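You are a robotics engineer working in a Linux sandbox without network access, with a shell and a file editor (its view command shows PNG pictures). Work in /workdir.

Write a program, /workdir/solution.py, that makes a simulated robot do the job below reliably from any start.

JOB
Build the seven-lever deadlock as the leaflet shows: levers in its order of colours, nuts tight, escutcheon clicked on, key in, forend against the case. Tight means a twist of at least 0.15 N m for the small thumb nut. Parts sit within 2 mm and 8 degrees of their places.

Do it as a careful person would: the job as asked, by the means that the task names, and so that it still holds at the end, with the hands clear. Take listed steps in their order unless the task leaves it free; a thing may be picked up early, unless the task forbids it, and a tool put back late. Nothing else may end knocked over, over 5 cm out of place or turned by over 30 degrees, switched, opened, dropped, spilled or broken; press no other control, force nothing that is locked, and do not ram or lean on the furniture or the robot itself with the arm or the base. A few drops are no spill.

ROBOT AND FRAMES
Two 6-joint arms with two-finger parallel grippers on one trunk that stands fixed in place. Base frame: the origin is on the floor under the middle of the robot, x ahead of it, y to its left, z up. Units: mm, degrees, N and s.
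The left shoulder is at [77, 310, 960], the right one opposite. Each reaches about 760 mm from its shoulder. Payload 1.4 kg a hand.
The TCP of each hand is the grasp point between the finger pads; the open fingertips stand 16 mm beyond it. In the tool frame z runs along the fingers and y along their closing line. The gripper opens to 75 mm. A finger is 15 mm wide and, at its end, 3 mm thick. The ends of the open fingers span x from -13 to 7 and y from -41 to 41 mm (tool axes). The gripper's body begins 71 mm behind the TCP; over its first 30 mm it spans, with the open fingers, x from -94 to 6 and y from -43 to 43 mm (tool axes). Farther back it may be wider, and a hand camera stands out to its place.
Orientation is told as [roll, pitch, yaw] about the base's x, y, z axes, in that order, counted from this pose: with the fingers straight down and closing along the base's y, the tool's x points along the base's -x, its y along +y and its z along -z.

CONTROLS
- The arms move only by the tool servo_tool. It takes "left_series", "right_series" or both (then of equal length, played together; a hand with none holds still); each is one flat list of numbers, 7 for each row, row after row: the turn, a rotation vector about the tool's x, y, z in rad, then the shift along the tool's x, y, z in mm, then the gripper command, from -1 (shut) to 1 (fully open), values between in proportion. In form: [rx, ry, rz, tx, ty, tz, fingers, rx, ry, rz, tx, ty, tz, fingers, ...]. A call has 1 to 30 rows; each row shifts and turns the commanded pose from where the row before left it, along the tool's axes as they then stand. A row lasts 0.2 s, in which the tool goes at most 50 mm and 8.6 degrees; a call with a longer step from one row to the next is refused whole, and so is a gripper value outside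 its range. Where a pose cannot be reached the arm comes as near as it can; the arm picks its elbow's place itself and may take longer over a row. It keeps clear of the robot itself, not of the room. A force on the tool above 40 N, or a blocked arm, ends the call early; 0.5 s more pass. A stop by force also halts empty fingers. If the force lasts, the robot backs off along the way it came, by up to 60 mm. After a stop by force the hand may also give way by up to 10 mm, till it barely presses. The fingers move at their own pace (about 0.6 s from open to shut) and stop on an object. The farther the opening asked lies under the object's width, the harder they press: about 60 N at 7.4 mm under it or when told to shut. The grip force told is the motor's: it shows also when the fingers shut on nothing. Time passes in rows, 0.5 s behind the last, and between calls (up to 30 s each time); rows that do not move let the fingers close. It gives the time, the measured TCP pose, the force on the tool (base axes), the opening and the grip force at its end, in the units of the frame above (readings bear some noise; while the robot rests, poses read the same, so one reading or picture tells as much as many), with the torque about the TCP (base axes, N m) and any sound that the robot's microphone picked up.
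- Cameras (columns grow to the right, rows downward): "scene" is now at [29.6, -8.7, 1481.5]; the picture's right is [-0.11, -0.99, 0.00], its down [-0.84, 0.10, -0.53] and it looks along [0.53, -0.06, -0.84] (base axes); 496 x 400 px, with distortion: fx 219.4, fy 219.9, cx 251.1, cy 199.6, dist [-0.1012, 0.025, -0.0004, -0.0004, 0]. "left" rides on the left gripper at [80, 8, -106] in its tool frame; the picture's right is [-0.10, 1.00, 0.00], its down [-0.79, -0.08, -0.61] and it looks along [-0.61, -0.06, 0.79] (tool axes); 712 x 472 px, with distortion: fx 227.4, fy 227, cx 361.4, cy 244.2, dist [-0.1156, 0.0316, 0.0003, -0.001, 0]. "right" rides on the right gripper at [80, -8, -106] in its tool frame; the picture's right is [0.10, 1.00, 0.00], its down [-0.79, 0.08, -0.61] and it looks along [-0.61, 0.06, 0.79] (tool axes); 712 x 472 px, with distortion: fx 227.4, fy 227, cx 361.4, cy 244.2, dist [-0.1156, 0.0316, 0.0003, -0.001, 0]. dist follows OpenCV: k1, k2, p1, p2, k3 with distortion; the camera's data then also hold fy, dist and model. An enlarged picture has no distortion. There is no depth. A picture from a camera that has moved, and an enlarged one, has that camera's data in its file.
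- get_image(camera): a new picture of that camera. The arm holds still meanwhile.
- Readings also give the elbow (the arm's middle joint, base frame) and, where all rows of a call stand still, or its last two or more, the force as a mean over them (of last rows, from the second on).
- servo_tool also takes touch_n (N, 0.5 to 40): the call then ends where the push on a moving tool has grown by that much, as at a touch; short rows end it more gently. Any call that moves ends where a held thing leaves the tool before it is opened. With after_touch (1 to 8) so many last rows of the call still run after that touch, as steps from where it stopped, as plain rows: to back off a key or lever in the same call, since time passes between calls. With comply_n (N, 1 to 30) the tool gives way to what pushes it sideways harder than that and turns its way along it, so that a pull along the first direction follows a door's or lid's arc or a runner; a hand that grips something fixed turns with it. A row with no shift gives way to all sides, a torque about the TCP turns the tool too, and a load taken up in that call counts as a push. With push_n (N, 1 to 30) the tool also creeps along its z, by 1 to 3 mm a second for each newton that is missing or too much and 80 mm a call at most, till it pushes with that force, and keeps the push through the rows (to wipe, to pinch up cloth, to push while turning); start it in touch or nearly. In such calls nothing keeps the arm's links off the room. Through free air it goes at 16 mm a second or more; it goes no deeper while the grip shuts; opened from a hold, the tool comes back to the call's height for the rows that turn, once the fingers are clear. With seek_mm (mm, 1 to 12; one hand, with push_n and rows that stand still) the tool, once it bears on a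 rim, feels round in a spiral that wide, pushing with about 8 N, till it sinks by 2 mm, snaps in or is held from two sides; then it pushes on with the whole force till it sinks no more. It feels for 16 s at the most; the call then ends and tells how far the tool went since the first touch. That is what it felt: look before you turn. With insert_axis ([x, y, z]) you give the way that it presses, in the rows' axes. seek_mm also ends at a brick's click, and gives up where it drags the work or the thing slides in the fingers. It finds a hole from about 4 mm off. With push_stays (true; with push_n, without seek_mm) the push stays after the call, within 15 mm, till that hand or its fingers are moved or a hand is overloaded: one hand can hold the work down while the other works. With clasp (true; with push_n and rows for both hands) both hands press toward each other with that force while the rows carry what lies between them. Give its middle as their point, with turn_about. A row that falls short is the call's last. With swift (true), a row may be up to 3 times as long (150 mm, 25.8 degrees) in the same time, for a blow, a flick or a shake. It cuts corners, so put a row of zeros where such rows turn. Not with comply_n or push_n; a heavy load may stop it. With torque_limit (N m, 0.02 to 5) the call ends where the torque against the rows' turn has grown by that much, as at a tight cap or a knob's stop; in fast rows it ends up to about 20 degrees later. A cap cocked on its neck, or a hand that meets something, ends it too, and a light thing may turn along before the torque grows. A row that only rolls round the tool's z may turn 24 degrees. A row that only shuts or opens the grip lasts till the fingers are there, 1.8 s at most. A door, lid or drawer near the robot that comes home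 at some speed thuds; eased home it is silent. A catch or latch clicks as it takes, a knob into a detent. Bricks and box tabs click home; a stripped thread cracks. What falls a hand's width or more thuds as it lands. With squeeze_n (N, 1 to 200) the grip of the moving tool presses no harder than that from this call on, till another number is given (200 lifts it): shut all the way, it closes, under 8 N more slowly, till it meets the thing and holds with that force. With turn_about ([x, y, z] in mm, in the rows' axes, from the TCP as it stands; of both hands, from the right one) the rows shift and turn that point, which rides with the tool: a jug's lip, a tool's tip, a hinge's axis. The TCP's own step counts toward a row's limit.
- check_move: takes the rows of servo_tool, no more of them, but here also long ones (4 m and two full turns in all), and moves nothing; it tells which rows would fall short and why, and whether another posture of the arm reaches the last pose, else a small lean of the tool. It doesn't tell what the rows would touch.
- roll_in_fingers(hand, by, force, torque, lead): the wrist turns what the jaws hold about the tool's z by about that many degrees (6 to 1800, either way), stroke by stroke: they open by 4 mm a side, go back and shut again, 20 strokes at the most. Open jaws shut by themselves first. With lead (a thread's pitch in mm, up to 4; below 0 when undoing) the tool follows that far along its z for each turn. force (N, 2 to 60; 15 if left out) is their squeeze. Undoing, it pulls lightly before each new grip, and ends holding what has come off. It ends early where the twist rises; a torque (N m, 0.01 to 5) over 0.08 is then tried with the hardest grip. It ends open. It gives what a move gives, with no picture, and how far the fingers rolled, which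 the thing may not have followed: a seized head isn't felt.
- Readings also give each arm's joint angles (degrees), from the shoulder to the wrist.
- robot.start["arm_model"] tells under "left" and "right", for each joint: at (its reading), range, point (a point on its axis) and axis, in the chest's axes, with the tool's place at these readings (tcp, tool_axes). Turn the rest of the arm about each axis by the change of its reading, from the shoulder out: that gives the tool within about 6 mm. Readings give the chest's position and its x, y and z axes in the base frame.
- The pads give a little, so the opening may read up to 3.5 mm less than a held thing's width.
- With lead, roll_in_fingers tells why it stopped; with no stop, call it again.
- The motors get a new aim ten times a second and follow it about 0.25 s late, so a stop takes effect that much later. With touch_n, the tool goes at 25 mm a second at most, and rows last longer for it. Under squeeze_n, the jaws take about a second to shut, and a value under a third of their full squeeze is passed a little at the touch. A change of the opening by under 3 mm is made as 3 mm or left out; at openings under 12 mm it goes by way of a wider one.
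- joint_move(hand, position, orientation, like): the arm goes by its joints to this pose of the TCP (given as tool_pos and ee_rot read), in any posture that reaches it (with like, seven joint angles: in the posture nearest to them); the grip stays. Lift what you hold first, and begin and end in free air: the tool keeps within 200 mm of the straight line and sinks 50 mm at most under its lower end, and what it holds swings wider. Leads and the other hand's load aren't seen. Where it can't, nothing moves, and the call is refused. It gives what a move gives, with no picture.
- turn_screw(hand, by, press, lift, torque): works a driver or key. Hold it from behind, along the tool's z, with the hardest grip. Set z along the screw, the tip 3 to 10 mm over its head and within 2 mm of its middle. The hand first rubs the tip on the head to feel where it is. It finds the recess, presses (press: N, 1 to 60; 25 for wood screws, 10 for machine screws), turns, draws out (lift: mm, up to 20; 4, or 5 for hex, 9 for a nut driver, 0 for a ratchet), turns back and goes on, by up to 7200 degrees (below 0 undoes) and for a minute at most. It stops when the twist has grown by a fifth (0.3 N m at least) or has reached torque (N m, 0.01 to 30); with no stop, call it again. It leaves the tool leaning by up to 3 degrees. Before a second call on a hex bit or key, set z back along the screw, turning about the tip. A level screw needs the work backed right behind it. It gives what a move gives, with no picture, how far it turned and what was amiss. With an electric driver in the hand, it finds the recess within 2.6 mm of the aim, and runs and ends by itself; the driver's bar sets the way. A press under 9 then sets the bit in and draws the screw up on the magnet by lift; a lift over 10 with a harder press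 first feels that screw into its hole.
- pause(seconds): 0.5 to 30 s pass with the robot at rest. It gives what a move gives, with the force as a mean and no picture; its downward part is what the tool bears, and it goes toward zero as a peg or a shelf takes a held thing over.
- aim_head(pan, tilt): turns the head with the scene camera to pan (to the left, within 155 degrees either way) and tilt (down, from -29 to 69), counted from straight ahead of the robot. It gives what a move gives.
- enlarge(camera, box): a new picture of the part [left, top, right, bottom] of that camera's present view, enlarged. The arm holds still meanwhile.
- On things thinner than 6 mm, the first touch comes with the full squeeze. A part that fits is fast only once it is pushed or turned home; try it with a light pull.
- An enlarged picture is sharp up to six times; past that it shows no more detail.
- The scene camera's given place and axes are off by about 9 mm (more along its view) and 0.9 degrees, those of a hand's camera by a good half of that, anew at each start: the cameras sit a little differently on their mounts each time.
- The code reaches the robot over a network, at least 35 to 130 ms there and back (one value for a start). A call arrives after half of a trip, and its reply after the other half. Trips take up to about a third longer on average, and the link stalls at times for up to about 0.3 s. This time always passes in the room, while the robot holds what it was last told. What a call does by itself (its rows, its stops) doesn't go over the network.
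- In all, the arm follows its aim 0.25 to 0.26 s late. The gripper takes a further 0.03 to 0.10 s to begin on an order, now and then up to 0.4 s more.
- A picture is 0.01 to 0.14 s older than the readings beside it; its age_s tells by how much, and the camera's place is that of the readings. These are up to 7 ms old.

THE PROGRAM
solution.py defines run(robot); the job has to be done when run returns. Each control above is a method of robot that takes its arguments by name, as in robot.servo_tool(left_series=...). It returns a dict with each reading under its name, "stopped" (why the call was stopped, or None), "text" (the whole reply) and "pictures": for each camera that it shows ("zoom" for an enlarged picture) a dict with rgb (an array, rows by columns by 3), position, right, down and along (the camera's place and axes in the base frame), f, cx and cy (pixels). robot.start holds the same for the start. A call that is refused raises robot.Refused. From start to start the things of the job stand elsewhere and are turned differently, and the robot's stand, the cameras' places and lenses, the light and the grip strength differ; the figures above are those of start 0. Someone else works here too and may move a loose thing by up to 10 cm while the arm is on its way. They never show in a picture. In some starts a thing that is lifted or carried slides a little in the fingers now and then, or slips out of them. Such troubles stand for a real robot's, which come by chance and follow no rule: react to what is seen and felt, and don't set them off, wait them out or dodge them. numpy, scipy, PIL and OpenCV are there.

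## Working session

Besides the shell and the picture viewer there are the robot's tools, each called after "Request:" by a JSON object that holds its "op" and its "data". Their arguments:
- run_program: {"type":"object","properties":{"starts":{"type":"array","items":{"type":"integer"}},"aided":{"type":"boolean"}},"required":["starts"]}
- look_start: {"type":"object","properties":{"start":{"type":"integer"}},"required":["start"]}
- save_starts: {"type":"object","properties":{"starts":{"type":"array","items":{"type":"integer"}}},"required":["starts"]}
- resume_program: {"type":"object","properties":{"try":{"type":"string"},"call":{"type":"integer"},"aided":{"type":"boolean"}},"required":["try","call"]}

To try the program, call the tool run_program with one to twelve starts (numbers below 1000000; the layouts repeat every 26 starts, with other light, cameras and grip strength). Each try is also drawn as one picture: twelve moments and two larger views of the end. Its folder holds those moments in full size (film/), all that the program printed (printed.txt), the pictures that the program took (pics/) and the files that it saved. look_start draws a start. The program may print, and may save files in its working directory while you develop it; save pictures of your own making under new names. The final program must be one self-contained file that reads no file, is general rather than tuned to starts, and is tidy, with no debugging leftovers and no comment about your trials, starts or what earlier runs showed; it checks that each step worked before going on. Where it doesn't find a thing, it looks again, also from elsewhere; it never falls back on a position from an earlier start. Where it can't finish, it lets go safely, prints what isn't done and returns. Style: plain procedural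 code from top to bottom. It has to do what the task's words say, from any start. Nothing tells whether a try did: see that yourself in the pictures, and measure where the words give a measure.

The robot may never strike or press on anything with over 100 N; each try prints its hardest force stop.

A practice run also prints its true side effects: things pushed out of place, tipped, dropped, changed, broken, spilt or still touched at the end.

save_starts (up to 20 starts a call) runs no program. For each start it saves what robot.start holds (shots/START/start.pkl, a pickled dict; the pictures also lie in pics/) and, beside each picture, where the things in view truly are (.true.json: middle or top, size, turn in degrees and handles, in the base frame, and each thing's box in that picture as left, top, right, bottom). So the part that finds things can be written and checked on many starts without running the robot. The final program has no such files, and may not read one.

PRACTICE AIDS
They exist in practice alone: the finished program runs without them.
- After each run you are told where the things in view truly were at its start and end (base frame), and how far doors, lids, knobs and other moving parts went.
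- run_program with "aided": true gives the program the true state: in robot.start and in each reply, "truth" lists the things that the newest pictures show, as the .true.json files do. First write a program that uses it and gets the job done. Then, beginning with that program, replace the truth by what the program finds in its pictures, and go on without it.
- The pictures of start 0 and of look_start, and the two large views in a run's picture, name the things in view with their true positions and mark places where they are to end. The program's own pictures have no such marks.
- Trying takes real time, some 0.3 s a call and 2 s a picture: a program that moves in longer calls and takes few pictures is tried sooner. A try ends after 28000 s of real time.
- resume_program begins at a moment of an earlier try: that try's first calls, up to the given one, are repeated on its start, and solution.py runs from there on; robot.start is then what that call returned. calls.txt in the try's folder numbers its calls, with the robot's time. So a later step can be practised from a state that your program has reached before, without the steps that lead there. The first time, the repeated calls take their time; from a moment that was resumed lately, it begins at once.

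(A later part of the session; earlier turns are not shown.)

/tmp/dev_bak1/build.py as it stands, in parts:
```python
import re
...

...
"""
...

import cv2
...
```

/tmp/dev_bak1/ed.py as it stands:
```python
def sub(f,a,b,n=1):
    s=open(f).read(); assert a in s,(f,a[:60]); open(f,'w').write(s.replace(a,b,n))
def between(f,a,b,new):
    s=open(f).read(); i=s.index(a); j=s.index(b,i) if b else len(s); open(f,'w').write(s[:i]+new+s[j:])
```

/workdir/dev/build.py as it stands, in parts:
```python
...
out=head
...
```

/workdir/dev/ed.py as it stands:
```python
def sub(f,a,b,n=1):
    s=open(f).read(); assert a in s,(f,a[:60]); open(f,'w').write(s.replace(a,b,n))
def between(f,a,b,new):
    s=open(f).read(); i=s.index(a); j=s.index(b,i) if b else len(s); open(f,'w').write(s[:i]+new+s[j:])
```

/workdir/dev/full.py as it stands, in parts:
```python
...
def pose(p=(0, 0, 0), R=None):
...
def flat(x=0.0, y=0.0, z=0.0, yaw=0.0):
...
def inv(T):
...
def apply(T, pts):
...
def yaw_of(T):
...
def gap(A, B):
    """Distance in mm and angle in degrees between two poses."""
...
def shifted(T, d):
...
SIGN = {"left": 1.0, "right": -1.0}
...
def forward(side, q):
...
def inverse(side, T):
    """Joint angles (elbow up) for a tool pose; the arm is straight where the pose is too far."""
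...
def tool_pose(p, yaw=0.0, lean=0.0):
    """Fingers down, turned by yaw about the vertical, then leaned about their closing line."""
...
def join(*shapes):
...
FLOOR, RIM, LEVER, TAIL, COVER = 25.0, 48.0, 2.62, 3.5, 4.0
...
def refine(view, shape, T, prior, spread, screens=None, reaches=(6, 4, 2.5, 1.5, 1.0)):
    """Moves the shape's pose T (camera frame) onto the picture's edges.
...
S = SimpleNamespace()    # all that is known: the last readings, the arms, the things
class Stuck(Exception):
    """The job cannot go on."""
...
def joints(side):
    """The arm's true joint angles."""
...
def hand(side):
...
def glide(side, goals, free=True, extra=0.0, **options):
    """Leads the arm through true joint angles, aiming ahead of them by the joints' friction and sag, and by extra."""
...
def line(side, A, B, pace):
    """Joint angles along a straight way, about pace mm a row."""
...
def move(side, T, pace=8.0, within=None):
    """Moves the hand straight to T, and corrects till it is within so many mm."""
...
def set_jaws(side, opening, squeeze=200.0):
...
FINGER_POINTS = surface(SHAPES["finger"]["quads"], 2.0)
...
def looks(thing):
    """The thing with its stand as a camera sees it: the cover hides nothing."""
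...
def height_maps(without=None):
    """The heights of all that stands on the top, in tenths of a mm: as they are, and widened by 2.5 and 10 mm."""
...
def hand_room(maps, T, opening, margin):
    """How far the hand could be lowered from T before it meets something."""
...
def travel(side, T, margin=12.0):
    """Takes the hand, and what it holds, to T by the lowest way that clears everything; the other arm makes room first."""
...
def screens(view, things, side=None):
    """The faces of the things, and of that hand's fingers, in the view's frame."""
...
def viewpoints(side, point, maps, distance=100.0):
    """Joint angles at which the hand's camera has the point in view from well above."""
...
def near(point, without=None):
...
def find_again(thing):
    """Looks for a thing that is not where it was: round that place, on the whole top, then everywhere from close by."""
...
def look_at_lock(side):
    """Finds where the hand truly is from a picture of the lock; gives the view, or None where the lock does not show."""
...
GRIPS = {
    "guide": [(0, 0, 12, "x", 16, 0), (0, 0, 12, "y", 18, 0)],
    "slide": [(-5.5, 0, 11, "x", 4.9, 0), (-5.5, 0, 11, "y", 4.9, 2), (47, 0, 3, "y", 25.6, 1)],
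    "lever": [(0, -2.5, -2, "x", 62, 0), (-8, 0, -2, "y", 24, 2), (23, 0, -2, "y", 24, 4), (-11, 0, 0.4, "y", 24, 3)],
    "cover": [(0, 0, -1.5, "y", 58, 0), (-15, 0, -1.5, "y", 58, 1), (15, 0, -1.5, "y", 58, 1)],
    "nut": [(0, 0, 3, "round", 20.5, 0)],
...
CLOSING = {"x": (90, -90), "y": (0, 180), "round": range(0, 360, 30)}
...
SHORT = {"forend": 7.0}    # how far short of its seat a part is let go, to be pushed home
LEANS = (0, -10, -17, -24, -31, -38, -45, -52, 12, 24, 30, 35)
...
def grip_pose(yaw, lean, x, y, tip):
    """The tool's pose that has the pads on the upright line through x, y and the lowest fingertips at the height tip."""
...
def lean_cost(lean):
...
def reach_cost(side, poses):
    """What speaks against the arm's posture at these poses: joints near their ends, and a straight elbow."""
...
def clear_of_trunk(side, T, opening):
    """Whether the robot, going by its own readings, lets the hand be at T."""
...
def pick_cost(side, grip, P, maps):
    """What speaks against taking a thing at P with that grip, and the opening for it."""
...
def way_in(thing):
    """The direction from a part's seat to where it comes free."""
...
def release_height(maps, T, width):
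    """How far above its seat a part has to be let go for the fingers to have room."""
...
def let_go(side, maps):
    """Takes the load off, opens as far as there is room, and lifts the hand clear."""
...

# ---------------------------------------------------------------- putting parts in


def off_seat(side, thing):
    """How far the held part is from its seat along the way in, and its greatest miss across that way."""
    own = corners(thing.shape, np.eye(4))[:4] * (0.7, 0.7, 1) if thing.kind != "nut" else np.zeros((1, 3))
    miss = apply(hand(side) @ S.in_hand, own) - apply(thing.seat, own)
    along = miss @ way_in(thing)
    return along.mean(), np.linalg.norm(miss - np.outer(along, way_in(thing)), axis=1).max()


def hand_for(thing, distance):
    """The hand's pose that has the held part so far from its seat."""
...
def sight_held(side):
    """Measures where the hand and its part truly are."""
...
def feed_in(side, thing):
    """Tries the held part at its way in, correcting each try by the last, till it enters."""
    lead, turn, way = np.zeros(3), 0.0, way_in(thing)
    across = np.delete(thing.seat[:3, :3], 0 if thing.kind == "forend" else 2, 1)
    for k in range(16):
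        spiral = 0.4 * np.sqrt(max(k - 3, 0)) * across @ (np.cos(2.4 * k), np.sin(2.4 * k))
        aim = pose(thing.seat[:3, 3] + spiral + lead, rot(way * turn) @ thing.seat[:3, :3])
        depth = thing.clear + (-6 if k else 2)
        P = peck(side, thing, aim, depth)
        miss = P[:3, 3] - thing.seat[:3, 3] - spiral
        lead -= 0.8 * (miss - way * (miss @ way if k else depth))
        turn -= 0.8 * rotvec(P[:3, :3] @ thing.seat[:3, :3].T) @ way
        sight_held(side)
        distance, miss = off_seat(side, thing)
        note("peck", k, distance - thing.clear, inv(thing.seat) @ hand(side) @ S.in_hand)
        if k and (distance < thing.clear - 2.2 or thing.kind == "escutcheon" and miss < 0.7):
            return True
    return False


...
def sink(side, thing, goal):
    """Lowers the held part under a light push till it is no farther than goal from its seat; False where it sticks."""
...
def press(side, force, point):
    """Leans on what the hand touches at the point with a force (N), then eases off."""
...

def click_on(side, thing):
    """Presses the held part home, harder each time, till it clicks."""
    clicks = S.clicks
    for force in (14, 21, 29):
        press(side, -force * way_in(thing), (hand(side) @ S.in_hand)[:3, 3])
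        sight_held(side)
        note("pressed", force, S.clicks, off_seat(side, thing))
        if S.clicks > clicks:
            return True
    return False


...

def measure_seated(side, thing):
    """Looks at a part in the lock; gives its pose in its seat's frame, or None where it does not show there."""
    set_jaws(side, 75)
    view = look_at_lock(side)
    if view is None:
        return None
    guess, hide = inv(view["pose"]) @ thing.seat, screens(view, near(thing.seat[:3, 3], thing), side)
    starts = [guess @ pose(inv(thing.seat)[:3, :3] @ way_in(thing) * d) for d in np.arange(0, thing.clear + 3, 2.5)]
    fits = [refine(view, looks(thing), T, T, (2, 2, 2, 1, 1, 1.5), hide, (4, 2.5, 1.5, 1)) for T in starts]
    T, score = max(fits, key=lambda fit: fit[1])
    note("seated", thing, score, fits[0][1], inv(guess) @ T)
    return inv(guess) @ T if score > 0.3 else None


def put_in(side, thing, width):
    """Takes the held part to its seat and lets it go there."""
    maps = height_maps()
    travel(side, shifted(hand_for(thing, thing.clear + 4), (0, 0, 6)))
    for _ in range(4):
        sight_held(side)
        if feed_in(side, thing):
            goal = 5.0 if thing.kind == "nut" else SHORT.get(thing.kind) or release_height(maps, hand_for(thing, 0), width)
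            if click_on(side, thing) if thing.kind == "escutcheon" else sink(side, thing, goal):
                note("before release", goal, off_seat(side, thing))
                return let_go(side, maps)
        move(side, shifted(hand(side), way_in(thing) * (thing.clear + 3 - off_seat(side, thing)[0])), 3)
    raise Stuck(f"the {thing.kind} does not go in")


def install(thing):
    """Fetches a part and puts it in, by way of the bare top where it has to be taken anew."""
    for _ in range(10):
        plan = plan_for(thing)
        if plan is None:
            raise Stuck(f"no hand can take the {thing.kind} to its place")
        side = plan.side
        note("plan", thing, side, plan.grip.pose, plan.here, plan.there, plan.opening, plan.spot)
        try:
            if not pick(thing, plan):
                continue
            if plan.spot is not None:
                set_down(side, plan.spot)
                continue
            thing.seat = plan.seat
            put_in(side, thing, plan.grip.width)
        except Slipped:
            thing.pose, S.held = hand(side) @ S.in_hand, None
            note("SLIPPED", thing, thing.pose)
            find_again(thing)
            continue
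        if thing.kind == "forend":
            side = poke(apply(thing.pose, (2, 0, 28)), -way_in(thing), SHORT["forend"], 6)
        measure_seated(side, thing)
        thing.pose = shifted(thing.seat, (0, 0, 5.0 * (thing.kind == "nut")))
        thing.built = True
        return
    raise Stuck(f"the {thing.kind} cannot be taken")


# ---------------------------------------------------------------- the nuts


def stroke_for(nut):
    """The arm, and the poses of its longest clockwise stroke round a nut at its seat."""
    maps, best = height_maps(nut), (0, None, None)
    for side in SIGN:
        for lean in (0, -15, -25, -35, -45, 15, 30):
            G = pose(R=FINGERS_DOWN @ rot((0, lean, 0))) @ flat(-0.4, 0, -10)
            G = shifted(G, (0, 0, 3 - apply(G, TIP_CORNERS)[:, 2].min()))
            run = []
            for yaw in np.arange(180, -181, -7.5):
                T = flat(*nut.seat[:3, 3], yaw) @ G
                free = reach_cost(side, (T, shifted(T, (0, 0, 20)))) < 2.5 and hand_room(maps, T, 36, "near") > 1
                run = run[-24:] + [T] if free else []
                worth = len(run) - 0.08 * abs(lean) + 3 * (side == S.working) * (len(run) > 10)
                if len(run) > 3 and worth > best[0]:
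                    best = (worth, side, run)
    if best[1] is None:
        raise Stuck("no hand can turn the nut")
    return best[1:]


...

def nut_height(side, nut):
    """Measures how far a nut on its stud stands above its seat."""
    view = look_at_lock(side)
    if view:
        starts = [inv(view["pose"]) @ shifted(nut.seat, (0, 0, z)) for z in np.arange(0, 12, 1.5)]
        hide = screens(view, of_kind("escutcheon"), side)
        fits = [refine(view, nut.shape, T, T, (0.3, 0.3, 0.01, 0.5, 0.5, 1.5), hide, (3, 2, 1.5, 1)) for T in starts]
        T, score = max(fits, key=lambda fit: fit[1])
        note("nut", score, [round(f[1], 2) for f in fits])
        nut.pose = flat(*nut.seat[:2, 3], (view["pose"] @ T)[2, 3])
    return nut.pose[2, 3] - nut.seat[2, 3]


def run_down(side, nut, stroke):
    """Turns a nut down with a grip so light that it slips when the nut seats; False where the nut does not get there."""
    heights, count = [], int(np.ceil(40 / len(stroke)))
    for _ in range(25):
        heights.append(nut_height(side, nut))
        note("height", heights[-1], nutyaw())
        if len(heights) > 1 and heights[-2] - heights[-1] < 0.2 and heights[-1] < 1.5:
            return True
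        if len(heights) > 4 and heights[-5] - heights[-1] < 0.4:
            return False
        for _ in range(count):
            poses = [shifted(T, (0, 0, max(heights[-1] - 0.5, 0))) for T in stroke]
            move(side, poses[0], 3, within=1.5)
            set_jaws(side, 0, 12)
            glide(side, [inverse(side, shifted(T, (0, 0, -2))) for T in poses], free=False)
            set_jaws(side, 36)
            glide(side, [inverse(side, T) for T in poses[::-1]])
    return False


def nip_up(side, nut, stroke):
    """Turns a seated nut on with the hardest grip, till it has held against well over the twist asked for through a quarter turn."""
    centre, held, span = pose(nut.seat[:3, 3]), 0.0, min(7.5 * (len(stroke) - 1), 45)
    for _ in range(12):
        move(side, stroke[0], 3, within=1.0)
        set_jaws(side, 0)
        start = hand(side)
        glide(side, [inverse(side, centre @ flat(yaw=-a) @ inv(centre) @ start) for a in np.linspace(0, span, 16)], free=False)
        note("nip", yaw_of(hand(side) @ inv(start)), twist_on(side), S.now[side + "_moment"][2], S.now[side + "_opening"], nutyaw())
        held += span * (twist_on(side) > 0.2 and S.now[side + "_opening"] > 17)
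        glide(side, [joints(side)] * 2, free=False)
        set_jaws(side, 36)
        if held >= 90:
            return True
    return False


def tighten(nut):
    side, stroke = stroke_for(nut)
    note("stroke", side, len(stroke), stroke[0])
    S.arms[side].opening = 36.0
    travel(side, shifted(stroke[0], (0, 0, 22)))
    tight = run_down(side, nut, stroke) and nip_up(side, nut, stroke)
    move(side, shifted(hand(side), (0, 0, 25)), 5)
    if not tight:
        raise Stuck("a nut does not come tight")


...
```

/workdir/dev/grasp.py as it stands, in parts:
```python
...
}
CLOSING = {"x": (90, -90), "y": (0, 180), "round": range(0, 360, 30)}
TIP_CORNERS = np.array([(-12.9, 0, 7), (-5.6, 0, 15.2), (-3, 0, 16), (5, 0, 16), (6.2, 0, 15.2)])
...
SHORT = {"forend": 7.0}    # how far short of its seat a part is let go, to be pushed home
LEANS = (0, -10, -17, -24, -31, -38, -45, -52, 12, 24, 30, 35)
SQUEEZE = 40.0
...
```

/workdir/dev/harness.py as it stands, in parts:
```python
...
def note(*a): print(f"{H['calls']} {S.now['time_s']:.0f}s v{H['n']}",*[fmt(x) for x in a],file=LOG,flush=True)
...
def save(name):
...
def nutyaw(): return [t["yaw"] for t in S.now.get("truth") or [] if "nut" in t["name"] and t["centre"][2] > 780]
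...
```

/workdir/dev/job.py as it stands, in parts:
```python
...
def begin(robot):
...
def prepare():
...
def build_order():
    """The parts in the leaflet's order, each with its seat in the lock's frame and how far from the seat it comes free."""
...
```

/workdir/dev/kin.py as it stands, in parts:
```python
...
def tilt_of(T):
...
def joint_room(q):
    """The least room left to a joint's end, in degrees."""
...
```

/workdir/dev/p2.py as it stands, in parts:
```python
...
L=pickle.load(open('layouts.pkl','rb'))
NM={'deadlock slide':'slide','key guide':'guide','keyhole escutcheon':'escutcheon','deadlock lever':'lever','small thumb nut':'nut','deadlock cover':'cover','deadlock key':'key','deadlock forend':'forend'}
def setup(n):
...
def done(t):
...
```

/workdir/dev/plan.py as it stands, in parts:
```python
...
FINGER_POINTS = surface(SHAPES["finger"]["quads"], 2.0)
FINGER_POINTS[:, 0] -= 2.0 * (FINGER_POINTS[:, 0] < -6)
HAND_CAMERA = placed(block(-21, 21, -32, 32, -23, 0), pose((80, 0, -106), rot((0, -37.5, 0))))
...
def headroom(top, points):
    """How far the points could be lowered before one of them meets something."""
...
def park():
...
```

```bash
cd /workdir/dev; cp -r /workdir/dev /tmp/dev_bak2; cat > /tmp/e.py <<'EOF'
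from ed import *
sub('fit.py','''        if k and (distance < thing.clear - 2.2 or thing.kind == "escutcheon" and miss < 0.7):''','''        if k and distance < thing.clear - 1.4 and miss < 4:''')
sub('fit.py','''# ---------------------------------------------------------------- putting parts in
''','''# ---------------------------------------------------------------- putting parts in
# For each kind: where the fingertips push it home, their opening, the part's axis that they close along, and the force.
PUSHES = {
    "guide": ((0, 0, 22.5), 8, 0, 6),
    "slide": ((8, 0, TAIL), 0, 1, 6),
    "lever": ((-6, 0, LEVER), 0, 1, 6),
    "cover": ((0, 8, COVER), 0, 1, 6),
    "escutcheon": ((0, 0, 12), 11, 0, 30),
    "key": ((0, 0, 70), 0, 1, 5),
    "forend": ((2, 0, 28), 0, 1, 6),
}
''')
between('fit.py','def click_on(','def measure_seated(','''def push_home(thing, distance, harder=0.0):
    """Pushes a part that is so far from its seat home with the fingertips; gives the hand that did it."""
    spot, opening, axis, force = PUSHES[thing.kind]
    way = -way_in(thing)
    point = apply(thing.seat, spot) - distance * way
    maps, options = height_maps(thing), []
    finger = FINGER_POINTS + (0, opening / 2, 0)
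    for side in SIGN:
        for yaw in yaw_of(thing.seat) + np.arange(0, 360, 15):
            for lean in LEANS:
                T = tool_pose((0, 0, 0), yaw, lean)
                tips = apply(T, np.concatenate([finger, finger * (1, -1, 1)]))
                tips = tips[tips[:, 2] < tips[:, 2].min() + 14]
                first = tips[tips @ way > (tips @ way).max() - 0.3].mean(0)
                T = shifted(T, point - first - 6 * way)
                end = shifted(T, way * (distance + 6))
                cost = reach_cost(side, (T, shifted(T, (0, 0, 25)), end))
                if cost < np.inf and first[2] < tips[:, 2].min() + 5 and min(hand_room(maps, P, opening, "tight") for P in (T, end)) > -0.5:
                    askew = np.linalg.norm(np.cross(T[:3, 1], thing.seat[:3, axis]))
                    options.append((cost + lean_cost(lean) + 3 * askew + 2 * (side != S.working), side, T))
    if not options:
        raise Stuck(f"no fingertip reaches the {thing.kind} to push it home")
    _, side, T = min(options, key=lambda option: option[0])
    note("push", side, T)
    S.arms[side].opening = float(opening)
    travel(side, shifted(T, (0, 0, 20)))
    look_at_lock(side)
    move(side, T, 4, within=1.2)
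    glide(side, line(side, T, shifted(T, way * (distance + 6)), 1.5), free=False)
    press(side, (force + harder) * way, point)
    move(side, T, 3)
    move(side, shifted(T, (0, 0, 30)), 5)
    return side


''')
between('fit.py','def measure_seated(','def install(','''def measure_seated(side, thing):
    """Looks at a part in the lock; gives its pose in its seat's frame, or None where it does not show there."""
    set_jaws(side, 75)
    view = look_at_lock(side)
    if view is None:
        return None
    guess, hide = inv(view["pose"]) @ thing.seat, screens(view, near(thing.seat[:3, 3], thing), side)
    starts = [guess @ pose(inv(thing.seat)[:3, :3] @ way_in(thing) * d) for d in np.arange(0, thing.clear + 3, 2.5)]
    fits = [refine(view, looks(thing), T, T, (2, 2, 2, 1, 1, 1.5), hide, (4, 2.5, 1.5, 1)) for T in starts]
    T, score = max(fits, key=lambda fit: fit[1] + 0.05 * (fit is fits[0]))
    note("seated", thing, score, fits[0][1], inv(guess) @ T)
    found = inv(guess) @ T
    return found if score > 0.33 and not (thing.kind == "lever" and found[2, 3] < -1.8) else None


def look_again(thing):
    """Measures a part in the lock from other sides; gives the hand and what measure_seated gives."""
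    maps, tried = height_maps(), [joints(S.working)]
    options = [(side, q) for side in SIGN for q in viewpoints(side, thing.seat[:3, 3], maps, 85)]
    for _ in range(min(2, len(options))):
        side, q = max(options, key=lambda option: min(abs(option[1][5] - seen[5]) for seen in tried) + 100 * (option[0] == S.working))
        tried.append(q)
        travel(side, forward(side, q))
        found = measure_seated(side, thing)
        if found is not None:
            return side, found
    return S.working, None


def see_home(side, thing, clicks):
    """Checks that a part that was let go sits in its place, and pushes it where it does not; False where it has to be taken again."""
    if thing.kind == "forend":
        side = push_home(thing, SHORT["forend"])
    for pushes in range(4):
        found = measure_seated(side, thing)
        if found is None:
            side, found = look_again(thing)
        if found is None and thing.kind == "cover":
            return True
        if found is None:
            find_again(thing)
            return False
        thing.pose = thing.seat @ found
        high = (thing.pose - thing.seat)[:3, 3] @ way_in(thing)
        aside = np.linalg.norm((thing.pose - thing.seat)[:3, 3] - high * way_in(thing))
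        if thing.kind == "nut":
            return high < 10 and aside < 3
        if aside > 3 or pushes == 3:
            break
        if high < 1.7 and gap(thing.pose, thing.seat)[1] < 4.5 and (thing.kind != "escutcheon" or S.clicks > clicks and pushes):
            return True
        side = push_home(thing, max(high, 0), 3 * pushes)
    return aside < 3 and high < 2.4


def put_in(side, thing, width):
    """Takes the held part to its seat and lets it go there."""
    maps = height_maps()
    travel(side, shifted(hand_for(thing, thing.clear + 4), (0, 0, 6)))
    for _ in range(4):
        sight_held(side)
        if feed_in(side, thing):
            goal = 5.0 if thing.kind == "nut" else SHORT.get(thing.kind) or release_height(maps, hand_for(thing, 0), width)
            if sink(side, thing, goal):
                note("before release", goal, off_seat(side, thing))
                return let_go(side, maps)
        move(side, shifted(hand(side), way_in(thing) * (thing.clear + 3 - off_seat(side, thing)[0])), 3)
    raise Stuck(f"the {thing.kind} does not go in")


''')
between('fit.py','            thing.seat = plan.seat\n','    raise Stuck(f"the {thing.kind} cannot be taken")','''            thing.seat, clicks = plan.seat, S.clicks
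            put_in(side, thing, plan.grip.width)
        except Slipped:
            thing.pose, S.held = hand(side) @ S.in_hand, None
            note("SLIPPED", thing, thing.pose)
            find_again(thing)
            continue
        if see_home(side, thing, clicks):
            thing.pose, thing.built = shifted(thing.seat, (0, 0, 5.0 * (thing.kind == "nut"))), True
            return
        thing.pose = flat(*thing.pose[:3, 3], yaw_of(thing.pose))
''')
between('fit.py','def stroke_for(','def nut_height(','''def stroke_for(nut):
    """The arm, and the poses of its best clockwise stroke round a nut at its seat."""
    maps, best = height_maps(nut), (-np.inf, None, None)
    for side in SIGN:
        for lean in LEANS:
            poses = [pose(nut.seat[:3, 3]) @ grip_pose(yaw, lean, 0, 0, 3) for yaw in np.arange(180, -181, -STROKE_STEP)]
            costs = [reach_cost(side, (T, shifted(T, (0, 0, 20)))) if hand_room(maps, T, 36, "near") > 1 else np.inf for T in poses]
            for count in range(4, 26):
                for k in range(len(poses) - count + 1):
                    worth = count - 3 * max(costs[k:k + count]) - 2 * lean_cost(lean) + 3 * (side == S.working)
                    if worth > best[0]:
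                        best = (worth, side, poses[k:k + count])
    if best[1] is None:
        raise Stuck("no hand can turn the nut")
    return best[1:]


''')
sub('fit.py','''# ---------------------------------------------------------------- the nuts
''','''# ---------------------------------------------------------------- the nuts
STROKE_STEP = 7.5
''')
between('fit.py','def run_down(','def tighten(','''def run_down(side, nut, stroke):
    """Turns a nut down with a grip so light that it slips when the nut seats; False where the nut does not get there."""
    span = STROKE_STEP * (len(stroke) - 1)
    heights, spare, patience = [], 850.0, int(1800 / span)
    while spare > 0:
        heights.append(nut_height(side, nut))
        note("height", heights[-1], nutyaw())
        height = np.median(heights[-3:])
        if height < 1.5:
            spare -= span
        elif len(heights) > patience + 2 and np.median(heights[-patience - 3:-patience]) - height < 0.8:
            return False
        poses = [shifted(T, (0, 0, max(height - 0.5, 0))) for T in stroke]
        move(side, poses[0], 3, within=2.0)
        set_jaws(side, 0, 12)
        glide(side, [inverse(side, shifted(T, (0, 0, -2))) for T in poses], free=False)
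        set_jaws(side, 36)
        glide(side, [inverse(side, T) for T in poses[::-1]])
    return True


def nip_up(side, nut, stroke):
    """Turns a seated nut on with the hardest grip, till the pads slip on it and the wrist is held back through a quarter turn."""
    centre, span = pose(nut.seat[:3, 3]), min(STROKE_STEP * (len(stroke) - 1), 45)
    held_back = 0.0
    for _ in range(int(540 / span)):
        look_at_lock(side)
        move(side, stroke[0], 3, within=1.0)
        set_jaws(side, 0)
        start = hand(side)
        glide(side, [inverse(side, centre @ flat(yaw=-a) @ inv(centre) @ start) for a in np.linspace(0, span, 16)], free=False)
        lag, twist = span + yaw_of(hand(side) @ inv(start)), S.now[side + "_moment"][2]
        note("nip", lag, twist, S.now[side + "_opening"], nutyaw())
        held_back += span * ((lag > 0.7 or twist > 0.15) and S.now[side + "_opening"] > 17)
        glide(side, [joints(side)] * 2, free=False)
        set_jaws(side, 36)
        if held_back >= 90:
            return True
    return False


''')
EOF
PYTHONPATH=. python3 /tmp/e.py && python3 build.py && grep -n "bias\|twist_on\|poke\|click_on" full.py
```

```text
1790 lines
```

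```bash
cd /workdir/dev; cat > /tmp/e.py <<'EOF'
from ed import *
sub('fit.py','''        held_back += span * ((lag > 0.7 or twist > 0.15) and S.now[side + "_opening"] > 17)
''','''        held_back += span * (S.now[side + "_opening"] > 17) * (1 if lag > 0.7 or twist > 0.15 else 0.25)
''')
sub('fit.py','''till the pads slip on it and the wrist is held back through a quarter turn."""''','''till it holds the wrist back through a quarter turn, or for a whole turn."""''')
EOF
PYTHONPATH=. python3 /tmp/e.py && python3 build.py; cat > p5.py <<'EOF'
from p2 import *
def rep(n,kind,xy):
    O=setup(n)
    t=min([t for t in O if t.kind==kind],key=lambda t:np.linalg.norm(t.pose[:2,3]-xy))
    for u in O:
        if u is t: break
        if u.kind!='lever' or kind!='lever': done(u)
    print(n,kind,t.pose[:3,3],F.yaw_of(t.pose))
    maps=(F.height_maps(),F.height_maps(t)); rows=[]
    for side in F.SIGN:
        for x,y,tip,axis,width,cost in F.GRIPS[kind]:
            for yaw in (F.CLOSING[axis] if axis!='round' else range(0,360,10)):
                for lean in range(-60,61,5):
                    G=F.grip_pose(yaw,lean,x,y,max(tip,F.TABLE+.4-t.pose[2,3])); T=t.pose@G
                    q=np.array([F.inverse(side,P) for P in (T,F.shifted(T,(0,0,20)))]); jr=F.joint_room(q)
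                    if jr<0: continue
                    op=min(width+12,75)
                    finger=F.FINGER_POINTS+(0,op/2,0); both=F.apply(T,np.concatenate([finger,finger*(1,-1,1)]))
                    fr=F.headroom(maps[0]['near'],both)
                    def xr(P):
                        P=P[(P[:,2]<F.TRUNK_Z)&(P[:,2]>795)]
                        return P[:,0].min()-F.TRUNK_X if len(P) else 99
                    body=F.apply(T,F.BODY_POINTS)
                    rows.append((min(jr,xr(body),xr(both)),side,(x,y,axis),yaw,lean,jr,fr,xr(both),xr(body),body[:,2].min()-740,F.clear_of_trunk(side,T,op)))
    rows=[r for r in rows if r[6]>0]
    for r in sorted(rows,key=lambda r:-r[0])[:8]: print('  ',*[f'{a:.1f}' if isinstance(a,float) else a for a in r])
rep(2,'nut',(197,-199)); rep(11,'lever',(190,99)); rep(16,'guide',(778,-267))
for n in range(20):
    print(n,[(NM.get(t['name']),*np.round(t['centre'][:2]).astype(int).tolist()) for t in L[n]['things'] if NM.get(t['name']) and (t['centre'][0]<235 or t['centre'][0]>720)])
EOF
python3 p5.py
```

```text
1790 lines
2 nut [ 197. -199.  740.] 19.0
   23.3 left (0, 0, 'round') 190 -60 26.1 3.0 23.3 30.2 -24.1 True
   23.2 right (0, 0, 'round') 350 45 23.2 1.7 60.4 30.8 1.4 True
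   21.7 right (0, 0, 'round') 0 45 21.7 1.7 52.3 25.2 1.4 True
   19.8 left (0, 0, 'round') 10 45 24.9 1.7 43.6 19.8 1.4 True
   19.8 right (0, 0, 'round') 10 45 20.8 1.7 43.6 19.8 1.4 True
   19.2 left (0, 0, 'round') 190 -55 28.6 3.0 19.2 20.8 -9.9 True
   18.8 left (0, 0, 'round') 200 -60 29.3 3.0 18.8 21.8 -24.1 True
   18.7 right (0, 0, 'round') 310 45 36.1 1.7 41.8 18.7 1.4 True
11 lever [190.  99. 758.] 171.0
   28.9 left (-11, 0, 'y') 180 30 28.9 0.0 40.2 30.2 48.9 True
   21.4 right (-11, 0, 'y') 180 30 21.4 0.0 40.2 30.2 48.9 True
   19.3 left (-11, 0, 'y') 180 25 33.7 0.3 37.6 19.3 59.2 True
   19.3 right (-11, 0, 'y') 180 25 25.2 0.3 37.6 19.3 59.2 True
   8.5 left (-11, 0, 'y') 180 20 38.4 0.4 34.6 8.5 69.2 True
   8.5 right (-11, 0, 'y') 180 20 28.5 0.4 34.6 8.5 69.2 True
   2.2 right (-8, 0, 'y') 0 -40 2.2 0.1 10.6 5.2 40.9 True
   1.8 right (-11, 0, 'y') 0 -40 1.8 0.4 13.5 8.1 43.3 True
16 guide [ 778. -267.  740.] 141.0
0 [('forend', 721, -309)]
1 []
2 [('lever', 217, 410), ('nut', 197, -199)]
3 [('lever', 219, 117), ('lever', 200, 62)]
4 []
5 [('nut', 228, -173)]
6 []
7 []
8 []
9 []
10 []
11 [('lever', 196, 157), ('lever', 208, 272), ('lever', 190, 99), ('lever', 202, 214)]
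12 []
13 []
14 []
15 []
16 [('guide', 778, -267)]
17 []
18 []
19 [('forend', 723, -335)]
```

```bash
cd /workdir/dev; cat > /tmp/e.py <<'EOF'
from ed import *
sub('plan.py','FINGER_POINTS[:, 0] -= 2.0 * (FINGER_POINTS[:, 0] < -6)','FINGER_POINTS[:, 0] -= np.clip(-3 - FINGER_POINTS[:, 0] / 2, 0, 2)')
sub('p5.py','rows=[r for r in rows if r[6]>0]','rows=[r for r in rows if r[6]>0 and r[9]>10]')
sub('p5.py',"F.clear_of_trunk(side,T,op)))","F.clear_of_trunk(side,T,op),F.pick_cost(side,NS(pose=G,width=width),t.pose,maps)[0],F.headroom(maps[0]['wide'],body)))")
sub('p5.py',"for n in range(20):","for n in range(0):")
sub('p5.py',"range(-60,61,5)","range(-60,61,3)")
sub('p5.py',"[:8]","[:12]")
sub('p5.py',"rep(16,'guide',(778,-267))","")
EOF
PYTHONPATH=. python3 /tmp/e.py && python3 build.py; python3 p5.py
```

```text
1790 lines
2 nut [ 197. -199.  740.] 19.0
   20.5 right (0, 0, 'round') 340 39 31.0 0.8 58.5 20.5 14.4 True 0.0 14.4
   16.2 right (0, 0, 'round') 350 39 28.8 2.9 53.1 16.2 14.4 True 0.0 14.4
   15.2 right (0, 0, 'round') 330 39 33.7 0.8 51.6 15.2 14.4 True 0.0 9.3
   13.2 right (0, 0, 'round') 340 36 33.7 3.0 55.3 13.2 20.8 True 0.0 20.8
   11.2 right (0, 0, 'round') 0 39 27.4 2.9 45.6 11.2 14.4 True 0.0 14.4
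   10.3 right (0, 0, 'round') 320 39 37.1 0.8 44.1 10.3 14.4 True 0.0 9.3
   9.0 right (0, 0, 'round') 350 36 31.7 3.0 50.0 9.0 20.8 True inf -2.2
   8.0 right (0, 0, 'round') 330 36 36.3 3.0 48.6 8.0 20.8 True inf -2.2
   6.8 left (0, 0, 'round') 10 39 27.6 2.9 37.8 6.8 14.4 True inf -1.4
   6.8 right (0, 0, 'round') 10 39 26.6 2.9 37.8 6.8 14.4 True inf -1.4
   6.5 left (0, 0, 'round') 180 -45 6.5 3.0 11.3 8.0 15.7 True inf -18.2
   6.0 right (0, 0, 'round') 310 39 41.1 2.9 36.2 6.0 14.4 True inf -1.4
11 lever [190.  99. 758.] 171.0
   28.9 left (-11, 0, 'y') 180 30 28.9 0.4 40.2 30.2 48.9 True 0.0 10.4
   26.0 left (-11, 0, 'y') 180 33 26.0 0.4 41.7 36.8 42.5 True 0.0 12.0
   23.7 left (-11, 0, 'y') 180 27 31.8 0.4 38.6 23.7 55.1 True 0.0 8.4
   23.7 right (-11, 0, 'y') 180 27 23.7 0.4 38.6 23.7 55.1 True 0.0 8.4
   23.0 left (-11, 0, 'y') 180 36 23.0 0.4 43.5 43.3 36.2 True 0.0 36.2
   21.4 right (-11, 0, 'y') 180 30 21.4 0.4 40.2 30.2 48.9 True 0.0 10.4
   20.0 left (-11, 0, 'y') 180 39 20.0 0.3 46.0 49.8 29.8 True 0.0 29.8
   19.0 right (-11, 0, 'y') 180 33 19.0 0.4 41.7 36.8 42.5 True 0.0 12.0
   17.1 left (-11, 0, 'y') 180 24 34.7 0.4 36.7 17.1 61.2 True inf 3.4
   17.1 right (-11, 0, 'y') 180 24 25.9 0.4 36.7 17.1 61.2 True inf 3.4
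   16.3 right (-11, 0, 'y') 180 36 16.3 0.4 43.5 43.3 36.2 True 0.0 36.2
   13.4 right (-11, 0, 'y') 180 39 13.4 0.3 46.0 49.8 29.8 True 0.6 29.8
```

```bash
cd /workdir/dev; cat > /tmp/e.py <<'EOF'
from ed import *
sub('grasp.py','12, 24, 30, 35)','12, 24, 31, 38)')
sub('grasp.py','"round": range(0, 360, 30)','"round": range(0, 360, 20)')
EOF
PYTHONPATH=. python3 /tmp/e.py && python3 build.py; python3 p1.py 2 3 11 5; cat > stub.py <<'EOF'
import sys; sys.path.insert(0,'/workdir/dev')
from harness import *
@guard
def run(robot):
    F.begin(robot); F.prepare(); S.order=O=F.build_order(); save('ready')
    for t in O:
        F.install(t); save(t.kind)
        if t.kind=='nut': F.tighten(t); save('tight')
    F.park()
EOF
cp stub.py ../solution.py
cat > p6.py <<'EOF'
from p2 import *
F.note=lambda *a:None
class Done(Exception): pass
def trav(side,T,*a): raise Done(side,T)
F.travel=trav
for s in F.SIGN: S.arms[s].opening=0
for n in map(int,sys.argv[1:]):
    O=setup(n); out=[]; t0=time.time()
    for t in O:
        if t.kind=='nut':
            done(t); side,st=F.stroke_for(t); out.append(f'nut {side[0]}{len(st)} l{F.tilt_of(st[0]@F.pose(R=F.FINGERS_DOWN)):.0f} c{max(F.reach_cost(side,[T]) for T in st):.1f}')
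        else:
            if t.kind!='lever' or t is O[2] or t is O[8]:
                try: F.push_home(t,7 if t.kind=='forend' else 0)
                except Done as e: out.append(f"{t.kind[:3]} {e.args[0][0]}{F.tilt_of(e.args[1]@F.pose(R=F.FINGERS_DOWN)):.0f}")
                except F.Stuck: out.append(t.kind[:3]+' NONE')
            done(t)
    print(n,L[n]['case'],' | '.join(out),f'{time.time()-t0:.0f}s')
EOF
python3 p6.py $(seq 0 19)
```

```text
1790 lines
2 lev:l2S 7s
3 sli:r0S lev:l4S lev:l4S 9s
11 lev:l4S lev:l4S lev:l5S lev:l4S 9s
5 sli:r0S lev:l0S 8s
0 (np.float64(525.429365854713), np.float64(-21.547615205111263)) gui r24 | sli r24 | lev r31 | lev r31 | cov r24 | nut l18 l24 c0.7 | nut r23 l17 c0.9 | esc r24 | key r24 | for r24 3s
1 (np.float64(393.42999972425224), np.float64(55.41955081735392)) gui l0 | sli l0 | lev l10 | lev l0 | cov l0 | nut l25 l0 c0.0 | nut l25 l0 c0.0 | esc l0 | key l0 | for r24 3s
2 (np.float64(389.2226706865541), np.float64(53.362890829571114)) gui l0 | sli l0 | lev l10 | lev l0 | cov l0 | nut l25 l0 c0.0 | nut l25 l0 c0.0 | esc l0 | key l0 | for r24 3s
3 (np.float64(399.1458555668945), np.float64(-16.569104263541945)) gui l0 | sli r0 | lev l10 | lev r0 | cov r0 | nut l25 l0 c0.0 | nut r25 l0 c0.0 | esc l0 | key r0 | for r12 3s
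4 (np.float64(435.30008486800483), np.float64(12.36831537803743)) gui l0 | sli r10 | lev l10 | lev l10 | cov l10 | nut l25 l0 c0.0 | nut l25 l10 c0.0 | esc l10 | key l10 | for r12 3s
5 (np.float64(438.55113052415896), np.float64(100.00720114117631)) gui l0 | sli l0 | lev l10 | lev l0 | cov l0 | nut l25 l0 c0.0 | nut l25 l0 c0.0 | esc l0 | key l0 | for r12 3s
6 (np.float64(529.9032857247711), np.float64(-45.088732780243845)) gui r24 | sli r24 | lev r24 | lev r24 | cov r24 | nut r16 l31 c0.0 | nut r25 l10 c0.6 | esc r24 | key r24 | for r12 3s
7 (np.float64(381.450815218276), np.float64(-15.572573793444413)) gui l0 | sli r0 | lev l10 | lev l0 | cov l0 | nut l25 l0 c0.0 | nut r25 l0 c0.0 | esc l0 | key l0 | for r12 3s
8 (np.float64(474.16529640762155), np.float64(37.285171729153916)) gui l10 | sli l17 | lev l10 | lev l10 | cov l17 | nut l25 l10 c0.0 | nut l25 l10 c0.2 | esc l10 | key l17 | for r12 3s
9 (np.float64(482.6807161968312), np.float64(-7.489300574595687)) gui l17 | sli r17 | lev l24 | lev l24 | cov r24 | nut l25 l10 c0.0 | nut r25 l10 c0.0 | esc l17 | key r24 | for r12 3s
10 (np.float64(535.8164475456247), np.float64(12.865716865337603)) gui l24 | sli r31 | lev l31 | lev l24 | cov l31 | nut l19 l24 c0.4 | nut r17 l31 c0.0 | esc l24 | key l31 | for r24 3s
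11 (np.float64(386.02755237425197), np.float64(-60.36403299730675)) gui r0 | sli r0 | lev l10 | lev r0 | cov r0 | nut l25 l0 c0.0 | nut r25 l0 c0.0 | esc r0 | key r0 | for r24 3s
12 (np.float64(489.44342529071014), np.float64(34.48483856999214)) gui l10 | sli l24 | lev l17 | lev l17 | cov l24 | nut l25 l10 c0.0 | nut r23 l17 c0.9 | esc l17 | key l17 | for r12 3s
13 (np.float64(493.66417516859656), np.float64(39.05309192707793)) gui l10 | sli l24 | lev l17 | lev l17 | cov l24 | nut l25 l10 c0.0 | nut l22 l24 c0.6 | esc l17 | key l17 | for r12 3s
14 (np.float64(489.6596616639494), np.float64(-54.75485859906604)) gui r10 | sli r10 | lev r17 | lev r24 | cov r17 | nut r25 l10 c0.4 | nut r25 l10 c0.0 | esc r10 | key r17 | for r12 3s
15 (np.float64(481.7377884499279), np.float64(44.708234373633786)) gui l10 | sli l17 | lev l10 | lev l17 | cov l17 | nut l25 l10 c0.0 | nut l25 l10 c0.3 | esc l10 | key l17 | for r12 3s
16 (np.float64(480.11573048769105), np.float64(-12.385647866938346)) gui l17 | sli r17 | lev l24 | lev l24 | cov r24 | nut l25 l10 c0.0 | nut r25 l10 c0.0 | esc r17 | key r24 | for r12 3s
17 (np.float64(473.829604216398), np.float64(-66.46884667017682)) gui r10 | sli r0 | lev r10 | lev r10 | cov r10 | nut r25 l10 c0.0 | nut r25 l0 c0.0 | esc r10 | key r10 | for r12 3s
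18 (np.float64(540.9393551152199), np.float64(-80.57642465187854)) gui r17 | sli r12 | lev r24 | lev r24 | cov r24 | nut r17 l24 c0.5 | nut r25 l10 c0.3 | esc r17 | key r24 | for r12 3s
19 (np.float64(507.92089096648334), np.float64(-4.4049730152234305)) gui l24 | sli r24 | lev l24 | lev l24 | cov r24 | nut l25 l10 c0.8 | nut r25 l10 c0.6 | esc l24 | key r24 | for r12 3s
```

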